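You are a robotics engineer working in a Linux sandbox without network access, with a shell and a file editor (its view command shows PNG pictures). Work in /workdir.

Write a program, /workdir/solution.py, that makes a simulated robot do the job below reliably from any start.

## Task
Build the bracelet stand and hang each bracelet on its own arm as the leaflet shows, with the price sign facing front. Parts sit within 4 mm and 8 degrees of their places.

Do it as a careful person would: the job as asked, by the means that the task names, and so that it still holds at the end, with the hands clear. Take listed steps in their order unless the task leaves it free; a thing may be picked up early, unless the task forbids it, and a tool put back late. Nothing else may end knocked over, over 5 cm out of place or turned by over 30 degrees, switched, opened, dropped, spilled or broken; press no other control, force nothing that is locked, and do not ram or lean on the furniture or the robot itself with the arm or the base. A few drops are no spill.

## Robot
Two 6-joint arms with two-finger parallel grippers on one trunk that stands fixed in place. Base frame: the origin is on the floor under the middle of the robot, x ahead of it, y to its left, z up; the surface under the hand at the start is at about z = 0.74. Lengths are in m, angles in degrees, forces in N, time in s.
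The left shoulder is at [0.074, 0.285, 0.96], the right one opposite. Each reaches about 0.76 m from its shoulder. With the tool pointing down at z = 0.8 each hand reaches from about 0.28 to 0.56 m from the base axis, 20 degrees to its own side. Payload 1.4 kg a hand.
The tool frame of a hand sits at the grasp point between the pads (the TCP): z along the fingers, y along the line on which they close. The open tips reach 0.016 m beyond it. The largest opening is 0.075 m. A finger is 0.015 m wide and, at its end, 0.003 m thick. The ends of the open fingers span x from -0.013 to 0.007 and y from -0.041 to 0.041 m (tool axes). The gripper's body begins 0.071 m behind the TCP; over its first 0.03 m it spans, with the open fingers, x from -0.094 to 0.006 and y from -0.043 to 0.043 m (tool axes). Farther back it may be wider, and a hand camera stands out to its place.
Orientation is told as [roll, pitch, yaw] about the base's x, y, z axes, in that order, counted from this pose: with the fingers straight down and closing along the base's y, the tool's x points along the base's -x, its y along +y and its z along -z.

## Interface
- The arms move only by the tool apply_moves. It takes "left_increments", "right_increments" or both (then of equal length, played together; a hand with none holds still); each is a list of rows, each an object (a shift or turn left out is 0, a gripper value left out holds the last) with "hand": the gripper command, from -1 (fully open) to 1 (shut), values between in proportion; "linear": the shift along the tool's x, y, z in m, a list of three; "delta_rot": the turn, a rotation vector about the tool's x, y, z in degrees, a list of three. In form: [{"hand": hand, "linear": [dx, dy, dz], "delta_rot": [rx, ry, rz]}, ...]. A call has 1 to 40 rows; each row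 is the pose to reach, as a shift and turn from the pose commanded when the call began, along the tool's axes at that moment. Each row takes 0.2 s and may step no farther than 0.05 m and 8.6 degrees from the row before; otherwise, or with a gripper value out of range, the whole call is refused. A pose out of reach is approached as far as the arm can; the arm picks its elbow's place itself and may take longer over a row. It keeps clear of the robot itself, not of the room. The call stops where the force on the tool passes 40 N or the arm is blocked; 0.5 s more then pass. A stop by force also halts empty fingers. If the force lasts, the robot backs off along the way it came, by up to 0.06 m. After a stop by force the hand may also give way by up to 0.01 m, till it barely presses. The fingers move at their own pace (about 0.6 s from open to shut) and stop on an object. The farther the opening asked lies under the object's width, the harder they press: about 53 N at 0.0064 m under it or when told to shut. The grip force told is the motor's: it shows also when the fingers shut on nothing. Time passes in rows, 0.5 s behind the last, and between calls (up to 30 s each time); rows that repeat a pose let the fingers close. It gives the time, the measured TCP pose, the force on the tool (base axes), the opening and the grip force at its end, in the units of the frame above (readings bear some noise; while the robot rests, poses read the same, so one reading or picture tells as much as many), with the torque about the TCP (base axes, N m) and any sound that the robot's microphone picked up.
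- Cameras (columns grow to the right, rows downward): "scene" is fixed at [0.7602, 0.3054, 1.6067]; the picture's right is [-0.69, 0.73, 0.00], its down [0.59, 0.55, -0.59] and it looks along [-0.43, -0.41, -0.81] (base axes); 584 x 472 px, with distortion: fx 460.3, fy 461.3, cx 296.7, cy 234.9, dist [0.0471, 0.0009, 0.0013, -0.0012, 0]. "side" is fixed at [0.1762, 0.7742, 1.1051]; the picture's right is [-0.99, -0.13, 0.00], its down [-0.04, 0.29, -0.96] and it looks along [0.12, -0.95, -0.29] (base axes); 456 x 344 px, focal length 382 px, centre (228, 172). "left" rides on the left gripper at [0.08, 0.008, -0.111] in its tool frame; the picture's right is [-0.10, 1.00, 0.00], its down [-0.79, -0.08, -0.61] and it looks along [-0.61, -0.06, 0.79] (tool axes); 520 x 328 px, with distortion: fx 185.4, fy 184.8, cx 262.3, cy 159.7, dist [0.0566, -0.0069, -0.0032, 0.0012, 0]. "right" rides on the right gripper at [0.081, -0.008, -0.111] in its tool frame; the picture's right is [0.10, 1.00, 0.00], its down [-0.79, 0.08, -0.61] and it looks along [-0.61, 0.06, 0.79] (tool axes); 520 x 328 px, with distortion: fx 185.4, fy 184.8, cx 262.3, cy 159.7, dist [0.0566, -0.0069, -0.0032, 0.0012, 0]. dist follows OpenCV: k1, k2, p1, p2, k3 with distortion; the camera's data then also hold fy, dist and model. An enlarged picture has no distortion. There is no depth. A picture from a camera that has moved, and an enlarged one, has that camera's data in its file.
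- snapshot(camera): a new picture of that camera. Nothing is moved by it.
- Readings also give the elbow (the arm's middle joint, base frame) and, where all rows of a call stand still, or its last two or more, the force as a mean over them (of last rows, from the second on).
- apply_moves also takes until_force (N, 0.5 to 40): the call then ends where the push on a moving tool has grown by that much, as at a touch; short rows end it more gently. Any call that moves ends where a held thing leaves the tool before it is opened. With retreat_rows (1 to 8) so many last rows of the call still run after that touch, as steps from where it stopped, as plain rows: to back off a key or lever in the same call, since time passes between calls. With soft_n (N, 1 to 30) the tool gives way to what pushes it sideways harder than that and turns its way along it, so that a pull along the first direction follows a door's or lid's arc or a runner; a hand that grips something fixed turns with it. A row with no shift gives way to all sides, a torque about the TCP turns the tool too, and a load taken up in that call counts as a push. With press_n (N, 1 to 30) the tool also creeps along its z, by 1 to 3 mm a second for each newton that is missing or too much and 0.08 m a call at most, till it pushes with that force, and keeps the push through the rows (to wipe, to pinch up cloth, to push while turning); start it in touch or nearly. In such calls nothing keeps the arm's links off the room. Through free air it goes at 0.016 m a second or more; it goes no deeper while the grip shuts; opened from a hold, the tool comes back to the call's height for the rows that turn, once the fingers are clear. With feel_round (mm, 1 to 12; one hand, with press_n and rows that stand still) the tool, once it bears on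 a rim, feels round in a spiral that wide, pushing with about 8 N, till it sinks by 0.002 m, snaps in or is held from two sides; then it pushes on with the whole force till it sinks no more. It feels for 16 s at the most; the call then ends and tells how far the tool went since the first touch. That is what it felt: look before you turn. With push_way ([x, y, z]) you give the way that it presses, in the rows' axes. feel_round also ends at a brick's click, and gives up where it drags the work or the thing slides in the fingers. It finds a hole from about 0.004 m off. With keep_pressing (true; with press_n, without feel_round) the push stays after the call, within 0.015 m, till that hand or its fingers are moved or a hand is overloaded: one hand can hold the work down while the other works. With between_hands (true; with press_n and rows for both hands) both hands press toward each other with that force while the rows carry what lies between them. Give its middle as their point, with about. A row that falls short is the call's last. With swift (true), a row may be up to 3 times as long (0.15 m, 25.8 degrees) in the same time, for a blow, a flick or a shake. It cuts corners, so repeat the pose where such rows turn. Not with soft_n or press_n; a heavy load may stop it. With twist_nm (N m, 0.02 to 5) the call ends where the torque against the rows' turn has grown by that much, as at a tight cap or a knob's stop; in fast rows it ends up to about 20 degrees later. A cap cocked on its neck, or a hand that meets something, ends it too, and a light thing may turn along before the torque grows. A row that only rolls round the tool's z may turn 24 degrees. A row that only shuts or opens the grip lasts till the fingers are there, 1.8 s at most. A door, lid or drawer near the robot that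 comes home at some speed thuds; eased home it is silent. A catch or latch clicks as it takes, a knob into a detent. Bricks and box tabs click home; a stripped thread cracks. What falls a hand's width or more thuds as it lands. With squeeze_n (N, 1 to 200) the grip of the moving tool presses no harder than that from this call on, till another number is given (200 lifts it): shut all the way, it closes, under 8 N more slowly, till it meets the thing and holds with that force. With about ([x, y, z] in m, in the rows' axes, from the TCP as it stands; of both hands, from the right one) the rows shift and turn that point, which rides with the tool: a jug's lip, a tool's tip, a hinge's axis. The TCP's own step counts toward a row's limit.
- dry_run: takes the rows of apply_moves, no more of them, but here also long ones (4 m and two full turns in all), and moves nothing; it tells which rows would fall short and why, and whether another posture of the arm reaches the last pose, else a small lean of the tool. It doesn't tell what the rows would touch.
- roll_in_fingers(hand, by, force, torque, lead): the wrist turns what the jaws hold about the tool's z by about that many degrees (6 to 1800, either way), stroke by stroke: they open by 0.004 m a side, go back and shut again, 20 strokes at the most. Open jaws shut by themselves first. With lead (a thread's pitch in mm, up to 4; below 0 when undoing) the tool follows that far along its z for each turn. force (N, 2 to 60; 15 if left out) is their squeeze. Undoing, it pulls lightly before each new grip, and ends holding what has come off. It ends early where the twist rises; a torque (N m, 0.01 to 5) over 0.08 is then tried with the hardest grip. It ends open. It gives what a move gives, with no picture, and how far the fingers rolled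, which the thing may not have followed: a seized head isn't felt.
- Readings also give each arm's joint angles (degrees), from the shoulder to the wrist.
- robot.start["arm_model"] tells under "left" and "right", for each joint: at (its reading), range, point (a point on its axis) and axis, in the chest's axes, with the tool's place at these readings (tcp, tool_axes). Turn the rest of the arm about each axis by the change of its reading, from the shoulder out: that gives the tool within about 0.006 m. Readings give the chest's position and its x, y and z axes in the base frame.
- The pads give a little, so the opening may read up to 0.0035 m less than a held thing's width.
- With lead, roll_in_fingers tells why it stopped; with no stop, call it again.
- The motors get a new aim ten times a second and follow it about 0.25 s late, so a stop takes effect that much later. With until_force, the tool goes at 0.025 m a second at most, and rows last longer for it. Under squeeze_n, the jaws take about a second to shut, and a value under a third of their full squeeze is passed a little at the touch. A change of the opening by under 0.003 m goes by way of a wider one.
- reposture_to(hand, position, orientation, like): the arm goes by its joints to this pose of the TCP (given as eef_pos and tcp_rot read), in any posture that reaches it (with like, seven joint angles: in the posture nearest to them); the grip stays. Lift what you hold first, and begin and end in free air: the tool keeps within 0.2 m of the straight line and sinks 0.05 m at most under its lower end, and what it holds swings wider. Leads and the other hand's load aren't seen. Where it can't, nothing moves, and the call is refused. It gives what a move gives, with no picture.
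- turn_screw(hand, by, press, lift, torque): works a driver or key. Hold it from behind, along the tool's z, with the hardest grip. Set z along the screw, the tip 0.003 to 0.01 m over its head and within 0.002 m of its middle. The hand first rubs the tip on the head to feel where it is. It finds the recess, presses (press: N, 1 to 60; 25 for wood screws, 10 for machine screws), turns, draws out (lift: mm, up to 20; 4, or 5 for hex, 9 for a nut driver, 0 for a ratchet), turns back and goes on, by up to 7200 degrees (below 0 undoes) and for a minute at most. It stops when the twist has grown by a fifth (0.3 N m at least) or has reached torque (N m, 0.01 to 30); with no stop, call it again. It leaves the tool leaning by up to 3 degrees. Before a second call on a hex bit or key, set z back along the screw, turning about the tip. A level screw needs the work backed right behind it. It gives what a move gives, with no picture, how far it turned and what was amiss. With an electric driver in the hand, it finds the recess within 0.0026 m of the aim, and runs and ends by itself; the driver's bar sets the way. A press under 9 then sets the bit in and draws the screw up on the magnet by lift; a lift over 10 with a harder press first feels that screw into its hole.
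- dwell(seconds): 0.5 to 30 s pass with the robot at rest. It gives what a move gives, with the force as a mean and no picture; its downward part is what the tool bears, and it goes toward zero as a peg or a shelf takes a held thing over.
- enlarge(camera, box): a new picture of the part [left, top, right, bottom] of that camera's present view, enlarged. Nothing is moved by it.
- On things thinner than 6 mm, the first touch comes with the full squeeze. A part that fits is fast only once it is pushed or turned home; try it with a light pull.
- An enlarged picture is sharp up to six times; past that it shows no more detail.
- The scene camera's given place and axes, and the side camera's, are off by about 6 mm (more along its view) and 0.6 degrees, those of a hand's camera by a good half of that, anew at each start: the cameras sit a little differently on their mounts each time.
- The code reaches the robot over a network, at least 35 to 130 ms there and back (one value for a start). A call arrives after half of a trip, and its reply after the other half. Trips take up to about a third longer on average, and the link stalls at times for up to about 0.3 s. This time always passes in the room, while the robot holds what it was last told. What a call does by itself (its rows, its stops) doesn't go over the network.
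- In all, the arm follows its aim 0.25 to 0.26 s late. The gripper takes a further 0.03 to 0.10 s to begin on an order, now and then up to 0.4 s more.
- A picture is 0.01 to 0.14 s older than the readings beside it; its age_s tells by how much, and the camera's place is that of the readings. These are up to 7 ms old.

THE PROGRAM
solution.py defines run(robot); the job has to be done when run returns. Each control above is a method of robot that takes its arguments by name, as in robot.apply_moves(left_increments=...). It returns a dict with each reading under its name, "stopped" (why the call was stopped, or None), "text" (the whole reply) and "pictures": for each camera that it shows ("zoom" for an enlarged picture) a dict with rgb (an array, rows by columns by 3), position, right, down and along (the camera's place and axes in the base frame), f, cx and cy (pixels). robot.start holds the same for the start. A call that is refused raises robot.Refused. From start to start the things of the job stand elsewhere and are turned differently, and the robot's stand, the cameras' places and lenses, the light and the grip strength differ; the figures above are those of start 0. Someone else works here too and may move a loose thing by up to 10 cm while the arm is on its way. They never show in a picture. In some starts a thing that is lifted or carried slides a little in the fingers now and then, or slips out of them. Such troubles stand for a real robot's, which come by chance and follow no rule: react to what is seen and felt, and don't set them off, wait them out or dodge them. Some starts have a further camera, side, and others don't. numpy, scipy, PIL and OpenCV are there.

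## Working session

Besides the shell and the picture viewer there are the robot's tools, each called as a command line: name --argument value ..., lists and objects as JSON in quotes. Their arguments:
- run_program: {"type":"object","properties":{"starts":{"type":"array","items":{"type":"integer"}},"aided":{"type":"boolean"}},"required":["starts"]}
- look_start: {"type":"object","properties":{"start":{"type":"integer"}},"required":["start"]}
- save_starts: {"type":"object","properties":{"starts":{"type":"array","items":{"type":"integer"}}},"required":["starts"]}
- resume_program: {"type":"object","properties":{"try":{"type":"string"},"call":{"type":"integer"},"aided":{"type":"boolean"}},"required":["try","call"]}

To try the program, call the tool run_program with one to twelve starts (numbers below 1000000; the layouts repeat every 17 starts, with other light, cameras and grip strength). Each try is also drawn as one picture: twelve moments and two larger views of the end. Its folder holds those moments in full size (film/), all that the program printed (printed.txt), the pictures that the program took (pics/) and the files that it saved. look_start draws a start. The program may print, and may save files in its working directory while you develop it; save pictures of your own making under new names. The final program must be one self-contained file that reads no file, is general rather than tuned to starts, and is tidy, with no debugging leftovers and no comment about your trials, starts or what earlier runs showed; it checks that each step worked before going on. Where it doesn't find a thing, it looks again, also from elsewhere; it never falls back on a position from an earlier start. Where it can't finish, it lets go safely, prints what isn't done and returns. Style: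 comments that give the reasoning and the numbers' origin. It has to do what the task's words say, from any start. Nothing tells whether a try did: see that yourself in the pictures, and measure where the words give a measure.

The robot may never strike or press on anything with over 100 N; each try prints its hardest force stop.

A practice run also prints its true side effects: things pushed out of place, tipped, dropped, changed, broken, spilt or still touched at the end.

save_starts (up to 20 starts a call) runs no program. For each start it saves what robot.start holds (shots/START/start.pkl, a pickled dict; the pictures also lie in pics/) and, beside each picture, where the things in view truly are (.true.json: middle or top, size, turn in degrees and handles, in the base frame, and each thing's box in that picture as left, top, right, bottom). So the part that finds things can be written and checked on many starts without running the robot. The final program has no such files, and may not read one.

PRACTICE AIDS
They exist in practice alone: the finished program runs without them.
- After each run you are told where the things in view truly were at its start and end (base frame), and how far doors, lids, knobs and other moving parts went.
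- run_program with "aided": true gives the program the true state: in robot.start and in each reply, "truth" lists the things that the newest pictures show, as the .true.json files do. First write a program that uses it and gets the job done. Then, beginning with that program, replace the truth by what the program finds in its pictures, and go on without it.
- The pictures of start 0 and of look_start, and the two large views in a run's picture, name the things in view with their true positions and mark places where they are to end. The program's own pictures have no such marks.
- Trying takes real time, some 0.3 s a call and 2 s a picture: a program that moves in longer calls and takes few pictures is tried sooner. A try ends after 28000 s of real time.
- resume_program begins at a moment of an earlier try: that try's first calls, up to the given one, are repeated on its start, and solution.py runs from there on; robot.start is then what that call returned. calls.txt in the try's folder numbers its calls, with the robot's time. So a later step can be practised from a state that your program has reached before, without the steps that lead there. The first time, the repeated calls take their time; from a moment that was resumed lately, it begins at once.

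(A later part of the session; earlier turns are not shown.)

```bash
cd /workdir; head -12 runs/017*/printed.txt
```

```text
slide miss [ 0.05 -0.12  0.12 -0.43 -0.02 -0.07] [0.7  0.69 1.08]
slide miss [ 0.02 -0.04  0.23 -0.43 -0.28  0.15] [ 0.16  1.3  -0.35]
slide miss [-0.24  0.04  0.06 -0.06 -0.22 -0.3 ] [ 0.44 -1.24 -0.63]
slide miss [ 0.06 -0.27  0.2  -0.09  0.08  0.02] [-0.66 -0.06  0.83]
slide miss [ 0.05 -0.06  0.   -0.05  0.19  0.13] [ 0.18 -0.08  0.6 ]
slide miss [-0.05  0.02 -0.33  0.4  -0.01  0.28] [ 0.09 -0.1   1.21]
slide miss [ 0.05  0.05 -0.15  0.07  0.16  0.07] [0.42 0.14 0.57]
slide miss [-0.08  0.2  -0.17 -0.19  0.11 -0.02] [ 1.63 -0.12  0.37]
slide miss [-0.   -0.04  0.3  -0.29  0.06  0.19] [-0.02 -0.11 -1.04]
slide miss [ 0.01  0.04  0.07 -0.12 -0.16  0.11] [-0.03  0.67 -0.54]
slide miss [-0.06  0.1  -0.26  0.37 -0.03 -0.17] [-0.04 -0.47  0.16]
slide miss [-0.03  0.21 -0.28  0.28 -0.07 -0.11] [ 0.29 -0.01 -0.29]
```

```bash
cd /workdir; wc -l src/*.py dev/*.py; cat src/a_geometry.py src/b_shapes.py
```

```text
   210 src/a_geometry.py
   310 src/b_shapes.py
   449 src/c_world.py
   139 src/d_finding.py
   208 src/e_moving.py
    99 src/f_looking.py
    70 src/g_planning.py
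    99 src/h_job.py
     5 dev/build.py
    13 dev/dbg.py
    67 dev/dims.py
    10 dev/dm.py
    41 dev/exp1.py
    21 dev/exp2.py
    57 dev/feas.py
    59 dev/harness.py
   101 dev/kin.py
    10 dev/mont.py
  1584 dev/sol.py
    21 dev/t1.py
    27 dev/t10.py
    22 dev/t11.py
    29 dev/t12.py
    23 dev/t13.py
    24 dev/t14.py
    15 dev/t15.py
    22 dev/t16.py
    11 dev/t17.py
    13 dev/t18.py
    12 dev/t19.py
    41 dev/t2.py
    22 dev/t20.py
    12 dev/t21.py
    21 dev/t3.py
    34 dev/t4.py
    32 dev/t5.py
    11 dev/t6.py
     6 dev/t7.py
    16 dev/t8.py
    13 dev/t9.py
    16 dev/truths.py
    87 dev/vis.py
  4082 total
"""Builds the bracelet stand and hangs the bracelets as its leaflet shows.

The arms know their own place only to some millimetres and degrees, and the joints of the stand leave
0.3 mm of play a side, so everything is done by sight:
  * One Kalman filter holds the poses of all things, the arms' joint errors and the cameras' mounts.
    Every picture corrects it by matching the edges of the things' known shapes.
  * A planner samples grasps that suit both the picking and the placing, and passes a part from hand
    to hand where no single grasp does.
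  * The motion layer takes the joints' friction out of small moves.
Lengths are in metres and angles in degrees; only twists (shift, turn) hold radians.
"""
from functools import cached_property

import cv2
import numpy as np
from scipy.ndimage import gaussian_filter1d, maximum_filter
from scipy.spatial import ConvexHull
from scipy.spatial.distance import cdist
from scipy.spatial.transform import Rotation

TABLE = 0.74
EYE = np.eye(4)
RANDOM = np.random.default_rng(0)
norm, uniform, choice = np.linalg.norm, RANDOM.uniform, RANDOM.choice


# ---------------------------------------------------------------------------------------------- poses
# A pose is a 4x4 matrix. These helpers also take arrays and then give stacks of poses.

def at(x=0.0, y=0.0, z=0.0):
    x, y, z = np.broadcast_arrays(x, y, z)
    T = np.empty(x.shape + (4, 4))
    T[...] = EYE
    T[..., 0, 3], T[..., 1, 3], T[..., 2, 3] = x, y, z
    return T


def turn(axis, degrees):
    a = np.radians(degrees)
    i, j = (axis + 1) % 3, (axis + 2) % 3
    T = at(np.zeros(np.shape(a)))
    T[..., i, i] = T[..., j, j] = np.cos(a)
    T[..., j, i] = np.sin(a)
    T[..., i, j] = -np.sin(a)
    return T


def rx(degrees):
    return turn(0, degrees)


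def ry(degrees):
    return turn(1, degrees)


def rz(degrees):
    return turn(2, degrees)


def inv(T):
    U = np.zeros(T.shape)
    U[..., :3, :3] = T[..., :3, :3].swapaxes(-1, -2)
    U[..., :3, 3:] = -U[..., :3, :3] @ T[..., :3, 3:]
    U[..., 3, 3] = 1
    return U


def apply(T, points):
    return np.asarray(points) @ T[..., :3, :3].swapaxes(-1, -2) + T[..., None, :3, 3]


def chain(*sets):
    """All products of one pose from each set."""
    out = EYE[None]
    for s in sets:
        out = (out[:, None] @ np.reshape(s, (1, -1, 4, 4))).reshape(-1, 4, 4)
    return out


def from_twist(v):
    T = at(*v[:3])
    T[:3, :3] = cv2.Rodrigues(np.array(v[3:], float))[0]
    return T


def to_twist(T):
    return np.r_[T[:3, 3], Rotation.from_matrix(T[:3, :3]).as_rotvec()]


def adjoint(T):
    """Carries a twist from the axes of T into those of its parent."""
    A = np.zeros((6, 6))
    A[:3, :3] = A[3:, 3:] = T[:3, :3]
    A[:3, 3:] = np.cross(T[:3, 3], T[:3, :3].T).T
    return A


def gap(A, B):
    """Distance and angle between two poses."""
    cos = ((A[..., :3, :3] * B[..., :3, :3]).sum((-1, -2)) - 1) / 2
    return norm(A[..., :3, 3] - B[..., :3, 3], axis=-1), np.degrees(np.arccos(np.clip(cos, -1, 1)))


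def line(A, B, step):
    """Poses along the straight way from A (left out) to B."""
    v = to_twist(inv(A) @ B)
    n = int(max(norm(v[:3]), 0.2 * norm(v[3:])) / step) + 1
    return np.array([A @ from_twist(v * i / n) for i in range(1, n + 1)])


def spread(shift, degrees):
    """Covariance of a twist; each argument is one standard deviation or three."""
    return np.diag(np.r_[shift * np.ones(3), np.radians(degrees) * np.ones(3)] ** 2)


DOWN = ry(180)


def tool(x, y, z, yaw=0.0, tilt=0.0):
    """Tool pose with the fingers tilted from straight down toward the heading yaw."""
    return at(x, y, z) @ rz(yaw) @ ry(-np.asarray(tilt)) @ DOWN


# ----------------------------------------------------------------------------------------- kinematics
# Link lengths and ranges are those of robot.start["arm_model"]. The joints are yaw, shoulder, elbow,
# wrist pitch, wrist swing and roll, counted alike for both arms.

SIDES = {"left": 1, "right": -1}
UPPER_ARM, FOREARM, FOREARM_BEND = 0.264, np.hypot(0.245, 0.06), np.degrees(np.arctan2(0.06, 0.245))
WRIST, TCP = 0.074, np.array([0.044, 0.0, 0.1663])
# The elbow is kept from its stretched position and the swing from the wrist's singular one.
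LOW = np.array([-115, -86, 27, -85, -76, -115.0])
HIGH = np.array([115, 115, 172, 85, 76, 115.0])
JOINT_AXES = np.array([[0, 0, 1], [0, 1, 0], [0, 1, 0], [0, 1, 0], [-1, 0, 0], [0, 0, -1.0]])


def links(side, q):
    """The frames behind each of the six joints, and the tool's."""
    q = np.moveaxis(q, -1, 0)
    frames = [at(0.06, 0.3 * side, 0.96) @ rz(q[0])]
    for step in (at(0.02) @ ry(q[1]), at(z=UPPER_ARM) @ ry(q[2] - 90), at(0.245, 0, 0.06) @ ry(q[3] - 90),
                 at(z=-WRIST) @ rx(-q[4]), rz(-q[5]), DOWN @ at(*TCP)):
        frames.append(frames[-1] @ step)
    return frames


def forward(side, q):
    return links(side, q)[-1]


def inverse(side, T):
    """Joint angles for tool poses; NaN where a pose is too far."""
    R = T[..., :3, :3]
    w = T[..., :3, 3] - R @ TCP - [0.06, 0.3 * side, 0.96]
    yaw = np.arctan2(w[..., 1], w[..., 0])
    outward = np.stack([np.cos(yaw), np.sin(yaw), 0 * yaw], -1)
    across = np.stack([-np.sin(yaw), np.cos(yaw), 0 * yaw], -1)
    tilt = np.arctan2((R[..., 2] * outward).sum(-1), -R[..., 2, 2])
    swing = -np.arcsin(np.clip((R[..., 2] * across).sum(-1), -1, 1))
    roll = np.arctan2((R[..., 0] * across).sum(-1), (R[..., 1] * across).sum(-1))
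    r = np.hypot(w[..., 0], w[..., 1]) - 0.02 - WRIST * np.sin(tilt)
    h = w[..., 2] + WRIST * np.cos(tilt)
    cos = (r * r + h * h - UPPER_ARM ** 2 - FOREARM ** 2) / (2 * UPPER_ARM * FOREARM)
    bend = np.arccos(np.where(abs(cos) <= 1, cos, np.nan))
    shoulder = np.arctan2(r, h) - np.arctan2(FOREARM * np.sin(bend), UPPER_ARM + FOREARM * cos)
    elbow = bend + np.radians(FOREARM_BEND)
    return np.degrees(np.stack([yaw, shoulder, elbow, np.pi - tilt - shoulder - elbow, swing, roll], -1))


def headroom(q):
    """Degrees left to the nearest end of a joint's range."""
    return np.nan_to_num(np.minimum(q - LOW, HIGH - q).min(-1), nan=-99)


def jacobian(side, q):
    """Twists of the six joints in the base frame, per radian, as columns."""
    frames = np.array(links(side, q)[:6])
    axes = (frames[:, :3, :3] @ JOINT_AXES[..., None])[..., 0]
    return np.c_[np.cross(frames[:, :3, 3], axes), axes].T


# Balls (x, y, z, radius) that fill the arm, by link. The sizes were measured in pictures of the robot.
ARM_BALLS = {
    1: [(0, 0, z, 0.042) for z in (0.07, 0.12, 0.17, 0.22)],
    2: [(0, 0, 0, 0.048), (0.05, 0, 0.05, 0.042), (0.1, 0, 0.06, 0.038), (0.15, 0, 0.06, 0.038),
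        (0.2, 0, 0.06, 0.038), (0.245, 0, 0.06, 0.044)],
    3: [(0.04, 0, -0.03, 0.04), (0.05, 0, -0.074, 0.034), (0.078, 0, -0.074, 0.036), (0, 0, -0.074, 0.034)],
    6: [(-0.044, 0, -0.11, 0.033), (-0.044, 0, -0.14, 0.033), (-0.08, 0, -0.098, 0.02),  # motors
        (0.088, 0, -0.121, 0.027), (0.05, 0, -0.126, 0.014), (0.025, 0, -0.128, 0.013),  # camera and its rod
        (0.0, 0, -0.13, 0.013)]
       + [(x, y, -0.077, 0.016) for x in (-0.082, -0.057, -0.032, -0.007) for y in (-0.03, 0, 0.03)]
       + [(x, 0, -0.066, 0.011) for x in (-0.036, -0.02, -0.004)],
}
# A finger is a triangular plate that thickens toward its root; y counts outward from its pad.
FINGER_BALLS = np.array([(x, y, z, r) for z, y, r, xs in (
    (0.0135, 0.001, 0.0027, (-0.002, 0.0045)), (0.007, 0.002, 0.004, (-0.009, -0.003, 0.0032)),
    (-0.001, 0.004, 0.005, (-0.016, -0.007, 0.002)), (-0.011, 0.007, 0.007, (-0.024, -0.012, 0.0)),
    (-0.024, 0.010, 0.0095, (-0.038, -0.02, -0.003)), (-0.04, 0.014, 0.012, (-0.062, -0.044, -0.025, -0.006)),
    (-0.06, 0.02, 0.017, (-0.047, -0.028, -0.009)), (-0.056, 0.014, 0.013, (-0.091, -0.07))) for x in xs])
RADII = np.r_[[b[3] for balls in ARM_BALLS.values() for b in balls], FINGER_BALLS[:, 3], FINGER_BALLS[:, 3]]
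FINGERS = slice(-2 * len(FINGER_BALLS), None)
HAND = slice(FINGERS.start - len(ARM_BALLS[6]), None)
PALM = slice(HAND.start, FINGERS.start)
FULL_OPEN = 0.075


def arm_balls(side, q, opening):
    frames = links(side, q)
    fingers = [apply(frames[6] @ at(y=s * opening / 2), FINGER_BALLS[:, :3] * [1, s, 1]) for s in (1, -1)]
    return np.concatenate([apply(frames[k], np.array(b)[:, :3]) for k, b in ARM_BALLS.items()] + fingers, -2)


# --------------------------------------------------------------------------------------------- shapes

class Solid:
    """A convex piece of a thing. For collisions it counts as its box, or as a drum about an axis."""

    def __init__(self, corners, paint=None, axis=None):
        self.corners = V = np.asarray(corners, float)
        self.paint, self.axis, self.pieces = paint, axis, [V]
        self.middle, self.half = (V.max(0) + V.min(0)) / 2, (V.max(0) - V.min(0)) / 2
        hull = ConvexHull(V)
        normals = hull.equations[:, :3]
        edges = np.array([(face[k - 1], face[k - 2], f, g) for f, face in enumerate(hull.simplices)
                          for k, g in enumerate(hull.neighbors[f]) if g > f and normals[f] @ normals[g] < 1 - 1e-7])
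        self.edges = np.stack([V[edges[:, 0]], V[edges[:, 1]], np.tile(V.mean(0), (len(edges), 1))], 1)
        self.normals = normals[edges[:, 2:]]
        self.crease = self.normals.prod(1).sum(1) < 0.5
        self.planes = np.unique(hull.equations.round(7), axis=0)

    def interior(self):
        """Random points well inside."""
        points = RANDOM.dirichlet(np.full(len(self.corners), 1.5 / len(self.corners)), 600) @ self.corners
        depth = -(points @ self.planes[:, :3].T + self.planes[:, 3]).max(1)
        return points[depth > min(0.0045, depth.max() / 2)]

    def outline(self, eye):
        """The edges that show from the eye: the silhouette and the sharp creases."""
        facing = ((eye - self.edges[:, :1]) * self.normals).sum(2) > 0
        return self.edges[(facing[:, 0] != facing[:, 1]) | (self.crease & facing[:, 0])]

    def hides(self, points, eye, grow):
        depth = points @ self.planes[:, :3].T + self.planes[:, 3] - grow
        slope = (eye - points) @ self.planes[:, :3].T
        cross = -depth / np.where(slope == 0, 1e-12, slope)
        return np.where(slope < 0, cross, 0).max(1) < np.where(slope >= 0, cross, 1).min(1)

    def distance(self, points):
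        d = abs(points - self.middle)
        if self.axis is None:
            d -= self.half
        else:
            a = self.axis
            d = np.stack([np.hypot(d[:, a - 1], d[:, a - 2]) - self.half[a - 1], d[:, a] - self.half[a]], 1)
        return norm(np.maximum(d, 0), axis=1) + np.minimum(d.max(1), 0)


def behind_balls(points, eye, centres, radii):
    """Whether a ball lies between each point and the eye."""
    rays, centres = points - eye, centres - eye
    lengths = norm(rays, axis=1, keepdims=True)
    along = (rays / lengths) @ centres.T
    chord = radii ** 2 - (centres ** 2).sum(1) + along ** 2
    return ((chord > 0) & (along > 0) & (along - np.sqrt(abs(chord)) < lengths)).any(1)


class Beads:
    """A bracelet: a ring of beads about the y axis."""
    COUNT, CIRCLE, BEAD = 20, 0.0345, 0.0055

    def __init__(self, paint):
        self.paint = paint
        self.centres = (ry(np.arange(self.COUNT) * 360 / self.COUNT) @ at(z=self.CIRCLE))[:, :3, 3]
        self.corners = np.vstack([self.centres * (1 + self.BEAD / self.CIRCLE) + [0, s * self.BEAD, 0] for s in (-1, 1)])
        self.pieces = self.centres[:, None] + self.BEAD * np.vstack([np.eye(3), -np.eye(3)])

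    def interior(self):
        return self.centres

    def outline(self, eye):
        u = np.cross(eye - self.centres, [0.3, 0.5, 0.8])
        v = np.cross(eye - self.centres, u)
        a = np.linspace(0, 2 * np.pi, 25)[:, None, None]
        rim = self.centres + self.BEAD * (np.cos(a) * u / norm(u, axis=1)[:, None]
                                          + np.sin(a) * v / norm(v, axis=1)[:, None])
        return np.stack([rim[:-1], rim[1:], 0 * rim[1:] + self.centres], 2).reshape(-1, 3, 3)

    def hides(self, points, eye, grow):
        return behind_balls(points, eye, self.centres, self.BEAD + grow)

    def distance(self, points):
        return np.hypot(np.hypot(points[:, 0], points[:, 2]) - self.CIRCLE, points[:, 1]) - self.BEAD


def rectangle(width, depth, z, x=0.0, y=0.0):
    return [(x + i * width / 2, y + j * depth / 2, z) for i, j in ((1, 1), (-1, 1), (-1, -1), (1, -1))]


def circle(radius, z, x=0.0, y=0.0):
    a = np.arange(28) * 2 * np.pi / 28
    return list(zip(x + 1.004 * radius * np.cos(a), y + 1.004 * radius * np.sin(a), z + 0 * a))


def box(width, depth, bottom, top, paint=None, x=0.0, y=0.0):
    return Solid(rectangle(width, depth, bottom, x, y) + rectangle(width, depth, top, x, y), paint)


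def lathed(profile, paint, axis=2):
    return Solid(np.roll(sum((circle(r, z) for r, z in profile), []), axis - 2, 1), paint, axis)


class Shape:
    """What a kind of thing looks like, how it may lie and, for a part, how it can be held.

    marks: outlines of holes, counter-clockwise seen from outside.
    rests: its poses on a level surface, the one in which it is laid out first.
    turns: the turns that leave it the same.
    balls: (x, y, z, radius) that fill it, to keep it clear of things while it is carried.
    draw: a function that draws random grasps as families of (hand poses, width, costs).
    """

    def __init__(self, solids, marks=(), rests=(EYE,), turns=(EYE,), balls=(), draw=None):
        self.solids, self.rests, self.turns = solids, np.array(rests), np.array(turns)
        self.marks, self.balls, self.draw = [np.array(m) for m in marks], np.array(balls), draw
        self.corners = np.vstack([s.corners for s in solids])
        self.middle = (self.corners.max(0) + self.corners.min(0)) / 2
        self.radius = norm(self.corners - self.middle, axis=1).max()

    def outline(self, eye):
        """Rows of (start, end, a point inside) for the edges that may show from the eye."""
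        edges = [s.outline(eye) for s in self.solids]
        edges += [np.stack([m, np.roll(m, 1, 0), 0 * m + m.mean(0)], 1) for m in self.marks
                  if np.cross(m[1] - m[0], m[2] - m[1]) @ (eye - m[0]) > 0]
        return np.vstack(edges)

    def hides(self, points, eye, grow=-2e-4):
        """Whether the shape, grown by so much, lies between each point and the eye."""
        hidden = np.zeros(len(points), bool)
        near = np.flatnonzero(behind_balls(points, eye, self.middle[None], self.radius + abs(grow)))
        for solid in self.solids if len(near) else ():
            hidden[near] |= solid.hides(points[near], eye, grow)
        return hidden

    def distance(self, points):
        return np.min([s.distance(points.reshape(-1, 3)) for s in self.solids], 0).reshape(points.shape[:-1])

    @cached_property
    def spots(self):
        """Some twenty points (paint, place) spread through the shape."""
        spots = [(s.paint, p) for s in self.solids for p in s.interior()]
        places, chosen = np.array([p for _, p in spots]), [0]
        while len(chosen) < 20:
            chosen.append(cdist(places, places[chosen]).min(1).argmax())
        return [spots[i] for i in chosen]

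    def grasps(self, count):
        """Random grasps (hand poses in the part's frame, widths, costs) that keep the part off the palm."""
        families = self.draw(count)
        poses = np.vstack([f[0] for f in families])
        widths, costs = (np.concatenate([f[k] * np.ones(len(f[0])) for f in families]) for k in (1, 2))
        palm = np.array(ARM_BALLS[6])
        free = (self.distance(apply(poses, palm[:, :3])) - palm[:, 3]).min(1) > 0.006
        return poses[free], widths[free], costs[free]


TIP = 0.016


def pinch(T, depth=0.009):
    """Grasps that close along the y of T on its origin, the tips reaching depth past it along -z."""
    return T @ DOWN @ at(0.001, 0, depth - TIP)


def around(step):
    return np.arange(-180.0, 180, step)


# All sizes below were measured by fitting the shapes to enlarged pictures.
TENON, BASE_TOP, BAR_HALF = 0.018, 0.026, 0.0165


def post_shape(length):
    def tenon(end, inward):
        return Solid(rectangle(0.011, 0.011, end) + rectangle(0.014, 0.014, end + inward * 0.0015)
                     + rectangle(0.014, 0.014, end + inward * TENON), "wood")

    def draw(n):
        spot = at(z=uniform(0.029, length - 0.029, n))
        return [(pinch(spot @ rz(choice(around(90), n)) @ ry(uniform(-180, 180, n)), 0.011), 0.024, 0.0)]

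    return Shape([box(0.0236, 0.0236, TENON, length - TENON, "wood"), tenon(0, 1), tenon(length, -1)],
                 rests=[EYE, at(-length / 2, 0, 0.012) @ ry(90)],
                 turns=chain([EYE, at(z=length) @ rx(180)], rz(around(90))), draw=draw,
                 balls=[(0, 0, z, 0.015) for z in np.linspace(0.012, length - 0.012, int(length / 0.015))])


def bar_shape():
    def draw(n):
        # The block's flat sides set the bar straight in the hand and take a push best; the farther out on
        # an arm, the more easily the bar pivots between the pads.
        m = n // 4
        on_block = pinch(at(z=0.002) @ rz(choice([0, 180], m)) @ ry(uniform(-50, 50, m) + choice([0, 0, 180], m)))
        x, depth = uniform(0.026, 0.075, n) * choice([-1, 1], n), uniform(0.003, 0.01, n)
        on_arm = pinch(at(x) @ rx(uniform(-1, 1, n) * choice([60, 180], n)) @ rz(choice([0, 180], n))
                       @ ry(uniform(-70, 70, n)), depth)
        # The finger's plate must not reach over the block, which stands out from the linen.
        corners = apply(inv(on_arm) @ at(np.sign(x) * 0.014), [(0, y, z) for y in (-0.0165, 0.0165)
                                                                 for z in (-0.0165, 0.0165)])
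        ok = ~((corners[..., 0] < 0.009) & (corners[..., 2] < 0.018)
               & (corners[..., 0] > corners[..., 2] - 0.023)).any(1)
        return [(on_block, 0.033, 0.0), (on_arm[ok], 0.031, (0.4 + 15 * abs(x) + 0.003 / depth)[ok])]

    arms = [lathed([(0.0155, s * 0.014), (0.0155, s * 0.083), (0.0146, s * 0.0851), (0.0125, s * 0.086)], "linen", 0)
            for s in (-1, 1)]
    return Shape([box(0.028, 0.033, -BAR_HALF, BAR_HALF, "wood")] + arms,
                 rests=[at(z=BAR_HALF)], turns=rz([0, 180]), draw=draw,
                 balls=[(x, 0, 0, 0.018) for x in np.linspace(-0.074, 0.074, 11)] + [(0, 0, 0, 0.023)])


def cone_shape():
    def draw(n):
        # The collar gives the pads a line to bear on, the taper hardly more than a point.
        def at_height(z):
            return pinch(at(z=z) @ rz(uniform(-180, 180, n // 2)) @ ry(uniform(-140, 140, n // 2)))
        z = uniform(0.038, 0.06, n // 2)
        return [(at_height(0.0245), 0.028, 0.0), (at_height(z), 0.035 - 0.33 * z, 30 * z)]

    return Shape([lathed([(0.014, 0.012), (0.014, 0.024)], "wood"),
                  lathed([(0.0125, 0.024), (0.0047, 0.0705), (0.0035, 0.0717)], "linen"),
                  lathed([(0.004, 0), (0.005, 0.001), (0.005, 0.012)], "wood")],
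                 rests=[EYE, at(-0.03, 0, 0.0185) @ ry(101)], turns=rz(around(12)), draw=draw,
                 balls=[(0, 0, z, r) for z, r in ((0.005, 0.006), (0.019, 0.015), (0.036, 0.012), (0.05, 0.009),
                                                   (0.064, 0.008))])


def sign_shape():
    def draw(n):
        # Held by its faces only, since a card buckles when squeezed edge to edge. Its play in the rack
        # and the soft wrist let it be taken somewhat askew, which gains reach.
        x, askew = uniform(-0.027, 0.027, n), uniform(-12, 12, n) * choice([0, 0, 1], n)
        spot = at(x, 0, uniform(0.025, 0.041, n)) @ rx(askew)
        return [(pinch(spot @ rz(choice([0, 180], n)) @ ry(uniform(-180, 180, n))), 0.003,
                 25 * abs(x) + abs(askew) / 3)]

    return Shape([box(0.07, 0.003, 0, 0.05, "linen")], draw=draw,
                 rests=[EYE, at(0, -0.025, 0.0015) @ rx(-90), at(0, 0.025, 0.0015) @ rx(90)],
                 balls=[(x, 0, z, 0.007) for x in np.linspace(-0.03, 0.03, 6) for z in np.linspace(0.005, 0.045, 4)])


def bracelet_shape(colour):
    beads = Beads(colour)
    steps = around(360 / Beads.COUNT)

    def draw(n):
        # Pinching two neighbouring beads along the ring's axis leaves the hole free for the bar.
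        between = ry(choice(steps, n) + 180 / Beads.COUNT) @ at(z=Beads.CIRCLE)
        lean = uniform(-55, 55, n)
        return [(pinch(between @ rz(choice([0, 180], n)) @ ry(lean), 0.007), 0.011, (lean / 50) ** 2)]

    return Shape([beads], rests=[at(z=0.046), at(z=Beads.BEAD) @ rx(90)], turns=chain(rz([0, 180]), ry(steps)),
                 balls=np.c_[beads.centres, np.full(Beads.COUNT, 0.006)], draw=draw)


# The stand's frame has its front toward -y, so +x is the right in the leaflet's pictures.
POSTS = {"short post": (0.0895, -0.046), "medium post": (0.1445, 0.029), "tall post": (0.1995, 0.104)}
CONE_HOLE, SIGN_SLOT, SIGN_DEPTH = (0.055, -0.109), (-0.045, -0.109), 0.01
# The rack's holes, as the poses of what stands in them.
RACK_SEATS = {"cone": [at(0.065, -0.068, 0.012)], "sign": [at(-0.04, -0.068, 0.024 - SIGN_DEPTH)],
              **{post: at([-0.07, 0, 0.07], 0, 0.024 - TENON) for post in POSTS}}
# Where the leaflet hangs each bracelet, in the order of its steps 5 and 6: post and place along the bar.
BRACELETS = {"pink": ("tall post", 0.052), "blue": ("tall post", -0.052),
             "black": ("medium post", 0.052), "green": ("medium post", -0.052),
             "orange": ("short post", 0.052), "red": ("short post", -0.052)}

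FINGERTIP = Solid([(x, y, 0.0155) for x in (0.0059, -0.0051) for y in (0, 0.003)]
                  + [(0.0049, 0, -0.0165), (-0.0321, 0, -0.0165), (0.0049, 0.0095, -0.0165)])
FINGERTIP.crease[:] = False

SHAPES = {name: post_shape(length) for name, (length, _) in POSTS.items()}
SHAPES.update({colour: bracelet_shape(colour) for colour in BRACELETS})
SHAPES.update(
    bar=bar_shape(), cone=cone_shape(), sign=sign_shape(),
    base=Shape([box(0.2, 0.26, 0, BASE_TOP, "wood")],
               [rectangle(0.0146, 0.0146, BASE_TOP, 0, y) for _, y in POSTS.values()]
               + [circle(0.0054, BASE_TOP, *CONE_HOLE), rectangle(0.0712, 0.0042, BASE_TOP, *SIGN_SLOT)]),
    rack=Shape([box(0.22, 0.117, 0, 0.024, "dark", y=-0.033)],
               [rectangle(0.015, 0.015, 0.024), circle(0.0055, 0.024, 0.065, -0.068)]),
    # The part of a holder that one bracelet stands in.
    slot=Shape([box(0.072, 0.05, 0, 0.006, "tray")]
               + [box(0.072, 0.0037, 0.006, 0.029, "tray", y=y) for y in (-0.0085, 0.0085)]),
    carton=Shape([box(0.1, 0.175, 0, 0.09, "tray")]),
    # The leaflet is an A3 sheet that leans back from its lower edge.
    leaflet=Shape([Solid(apply(ry(-60), rectangle(0.297, 0.42, 0, 0.152) + rectangle(0.297, 0.42, -0.002, 0.152)),
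                         "linen")]),
    fingertip=Shape([FINGERTIP]),
    # A finger and the palm, in the tool's frame, with the finger's pad at y = 0.
    finger=Shape([FINGERTIP,
                  Solid([(x, y, z) for z, back, thick in ((-0.016, -0.034, 0.012), (-0.055, -0.1, 0.03))
                         for x in (0.007, back) for y in (0, thick)]),
                  box(0.051, 0.075, -0.072, -0.057, x=-0.02, y=-0.003)]),
    palm=Shape([box(0.1, 0.086, -0.087, -0.068, x=-0.044), box(0.06, 0.06, -0.2, -0.087, x=-0.044)]),
    # The robot's own crossbar and mast.
    trunk=Shape([box(0.22, 0.92, 0.778, 0.845, x=0.048), box(0.14, 0.14, 0.845, 1.8, x=-0.02)]
                + [box(0.09, 0.09, 0.845, 0.9, x=0.06, y=y) for y in (-0.3, 0.3)]))


def clearance(points, radii, obstacles, far=0.03):
    """Least gap, up to far, between each set of balls and the table or any (shape, pose) obstacle."""
    room = np.minimum(points[..., 2] - TABLE - radii, far)
    low, high = points.min((0, 1)), points.max((0, 1))
    for shape, T in obstacles:
        middle = T[:3, :3] @ shape.middle + T[:3, 3]
        if norm(middle - np.clip(middle, low, high)) > shape.radius + 0.05 + far:
            continue
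        offset = points - middle
        near = np.einsum("ijk,ijk->ij", offset, offset) < (shape.radius + far + radii) ** 2
        if near.any():
            gaps = shape.distance(apply(inv(T), points[near])) - np.broadcast_to(radii, near.shape)[near]
            room[near] = np.minimum(room[near], gaps)
    return room.min(1)
```

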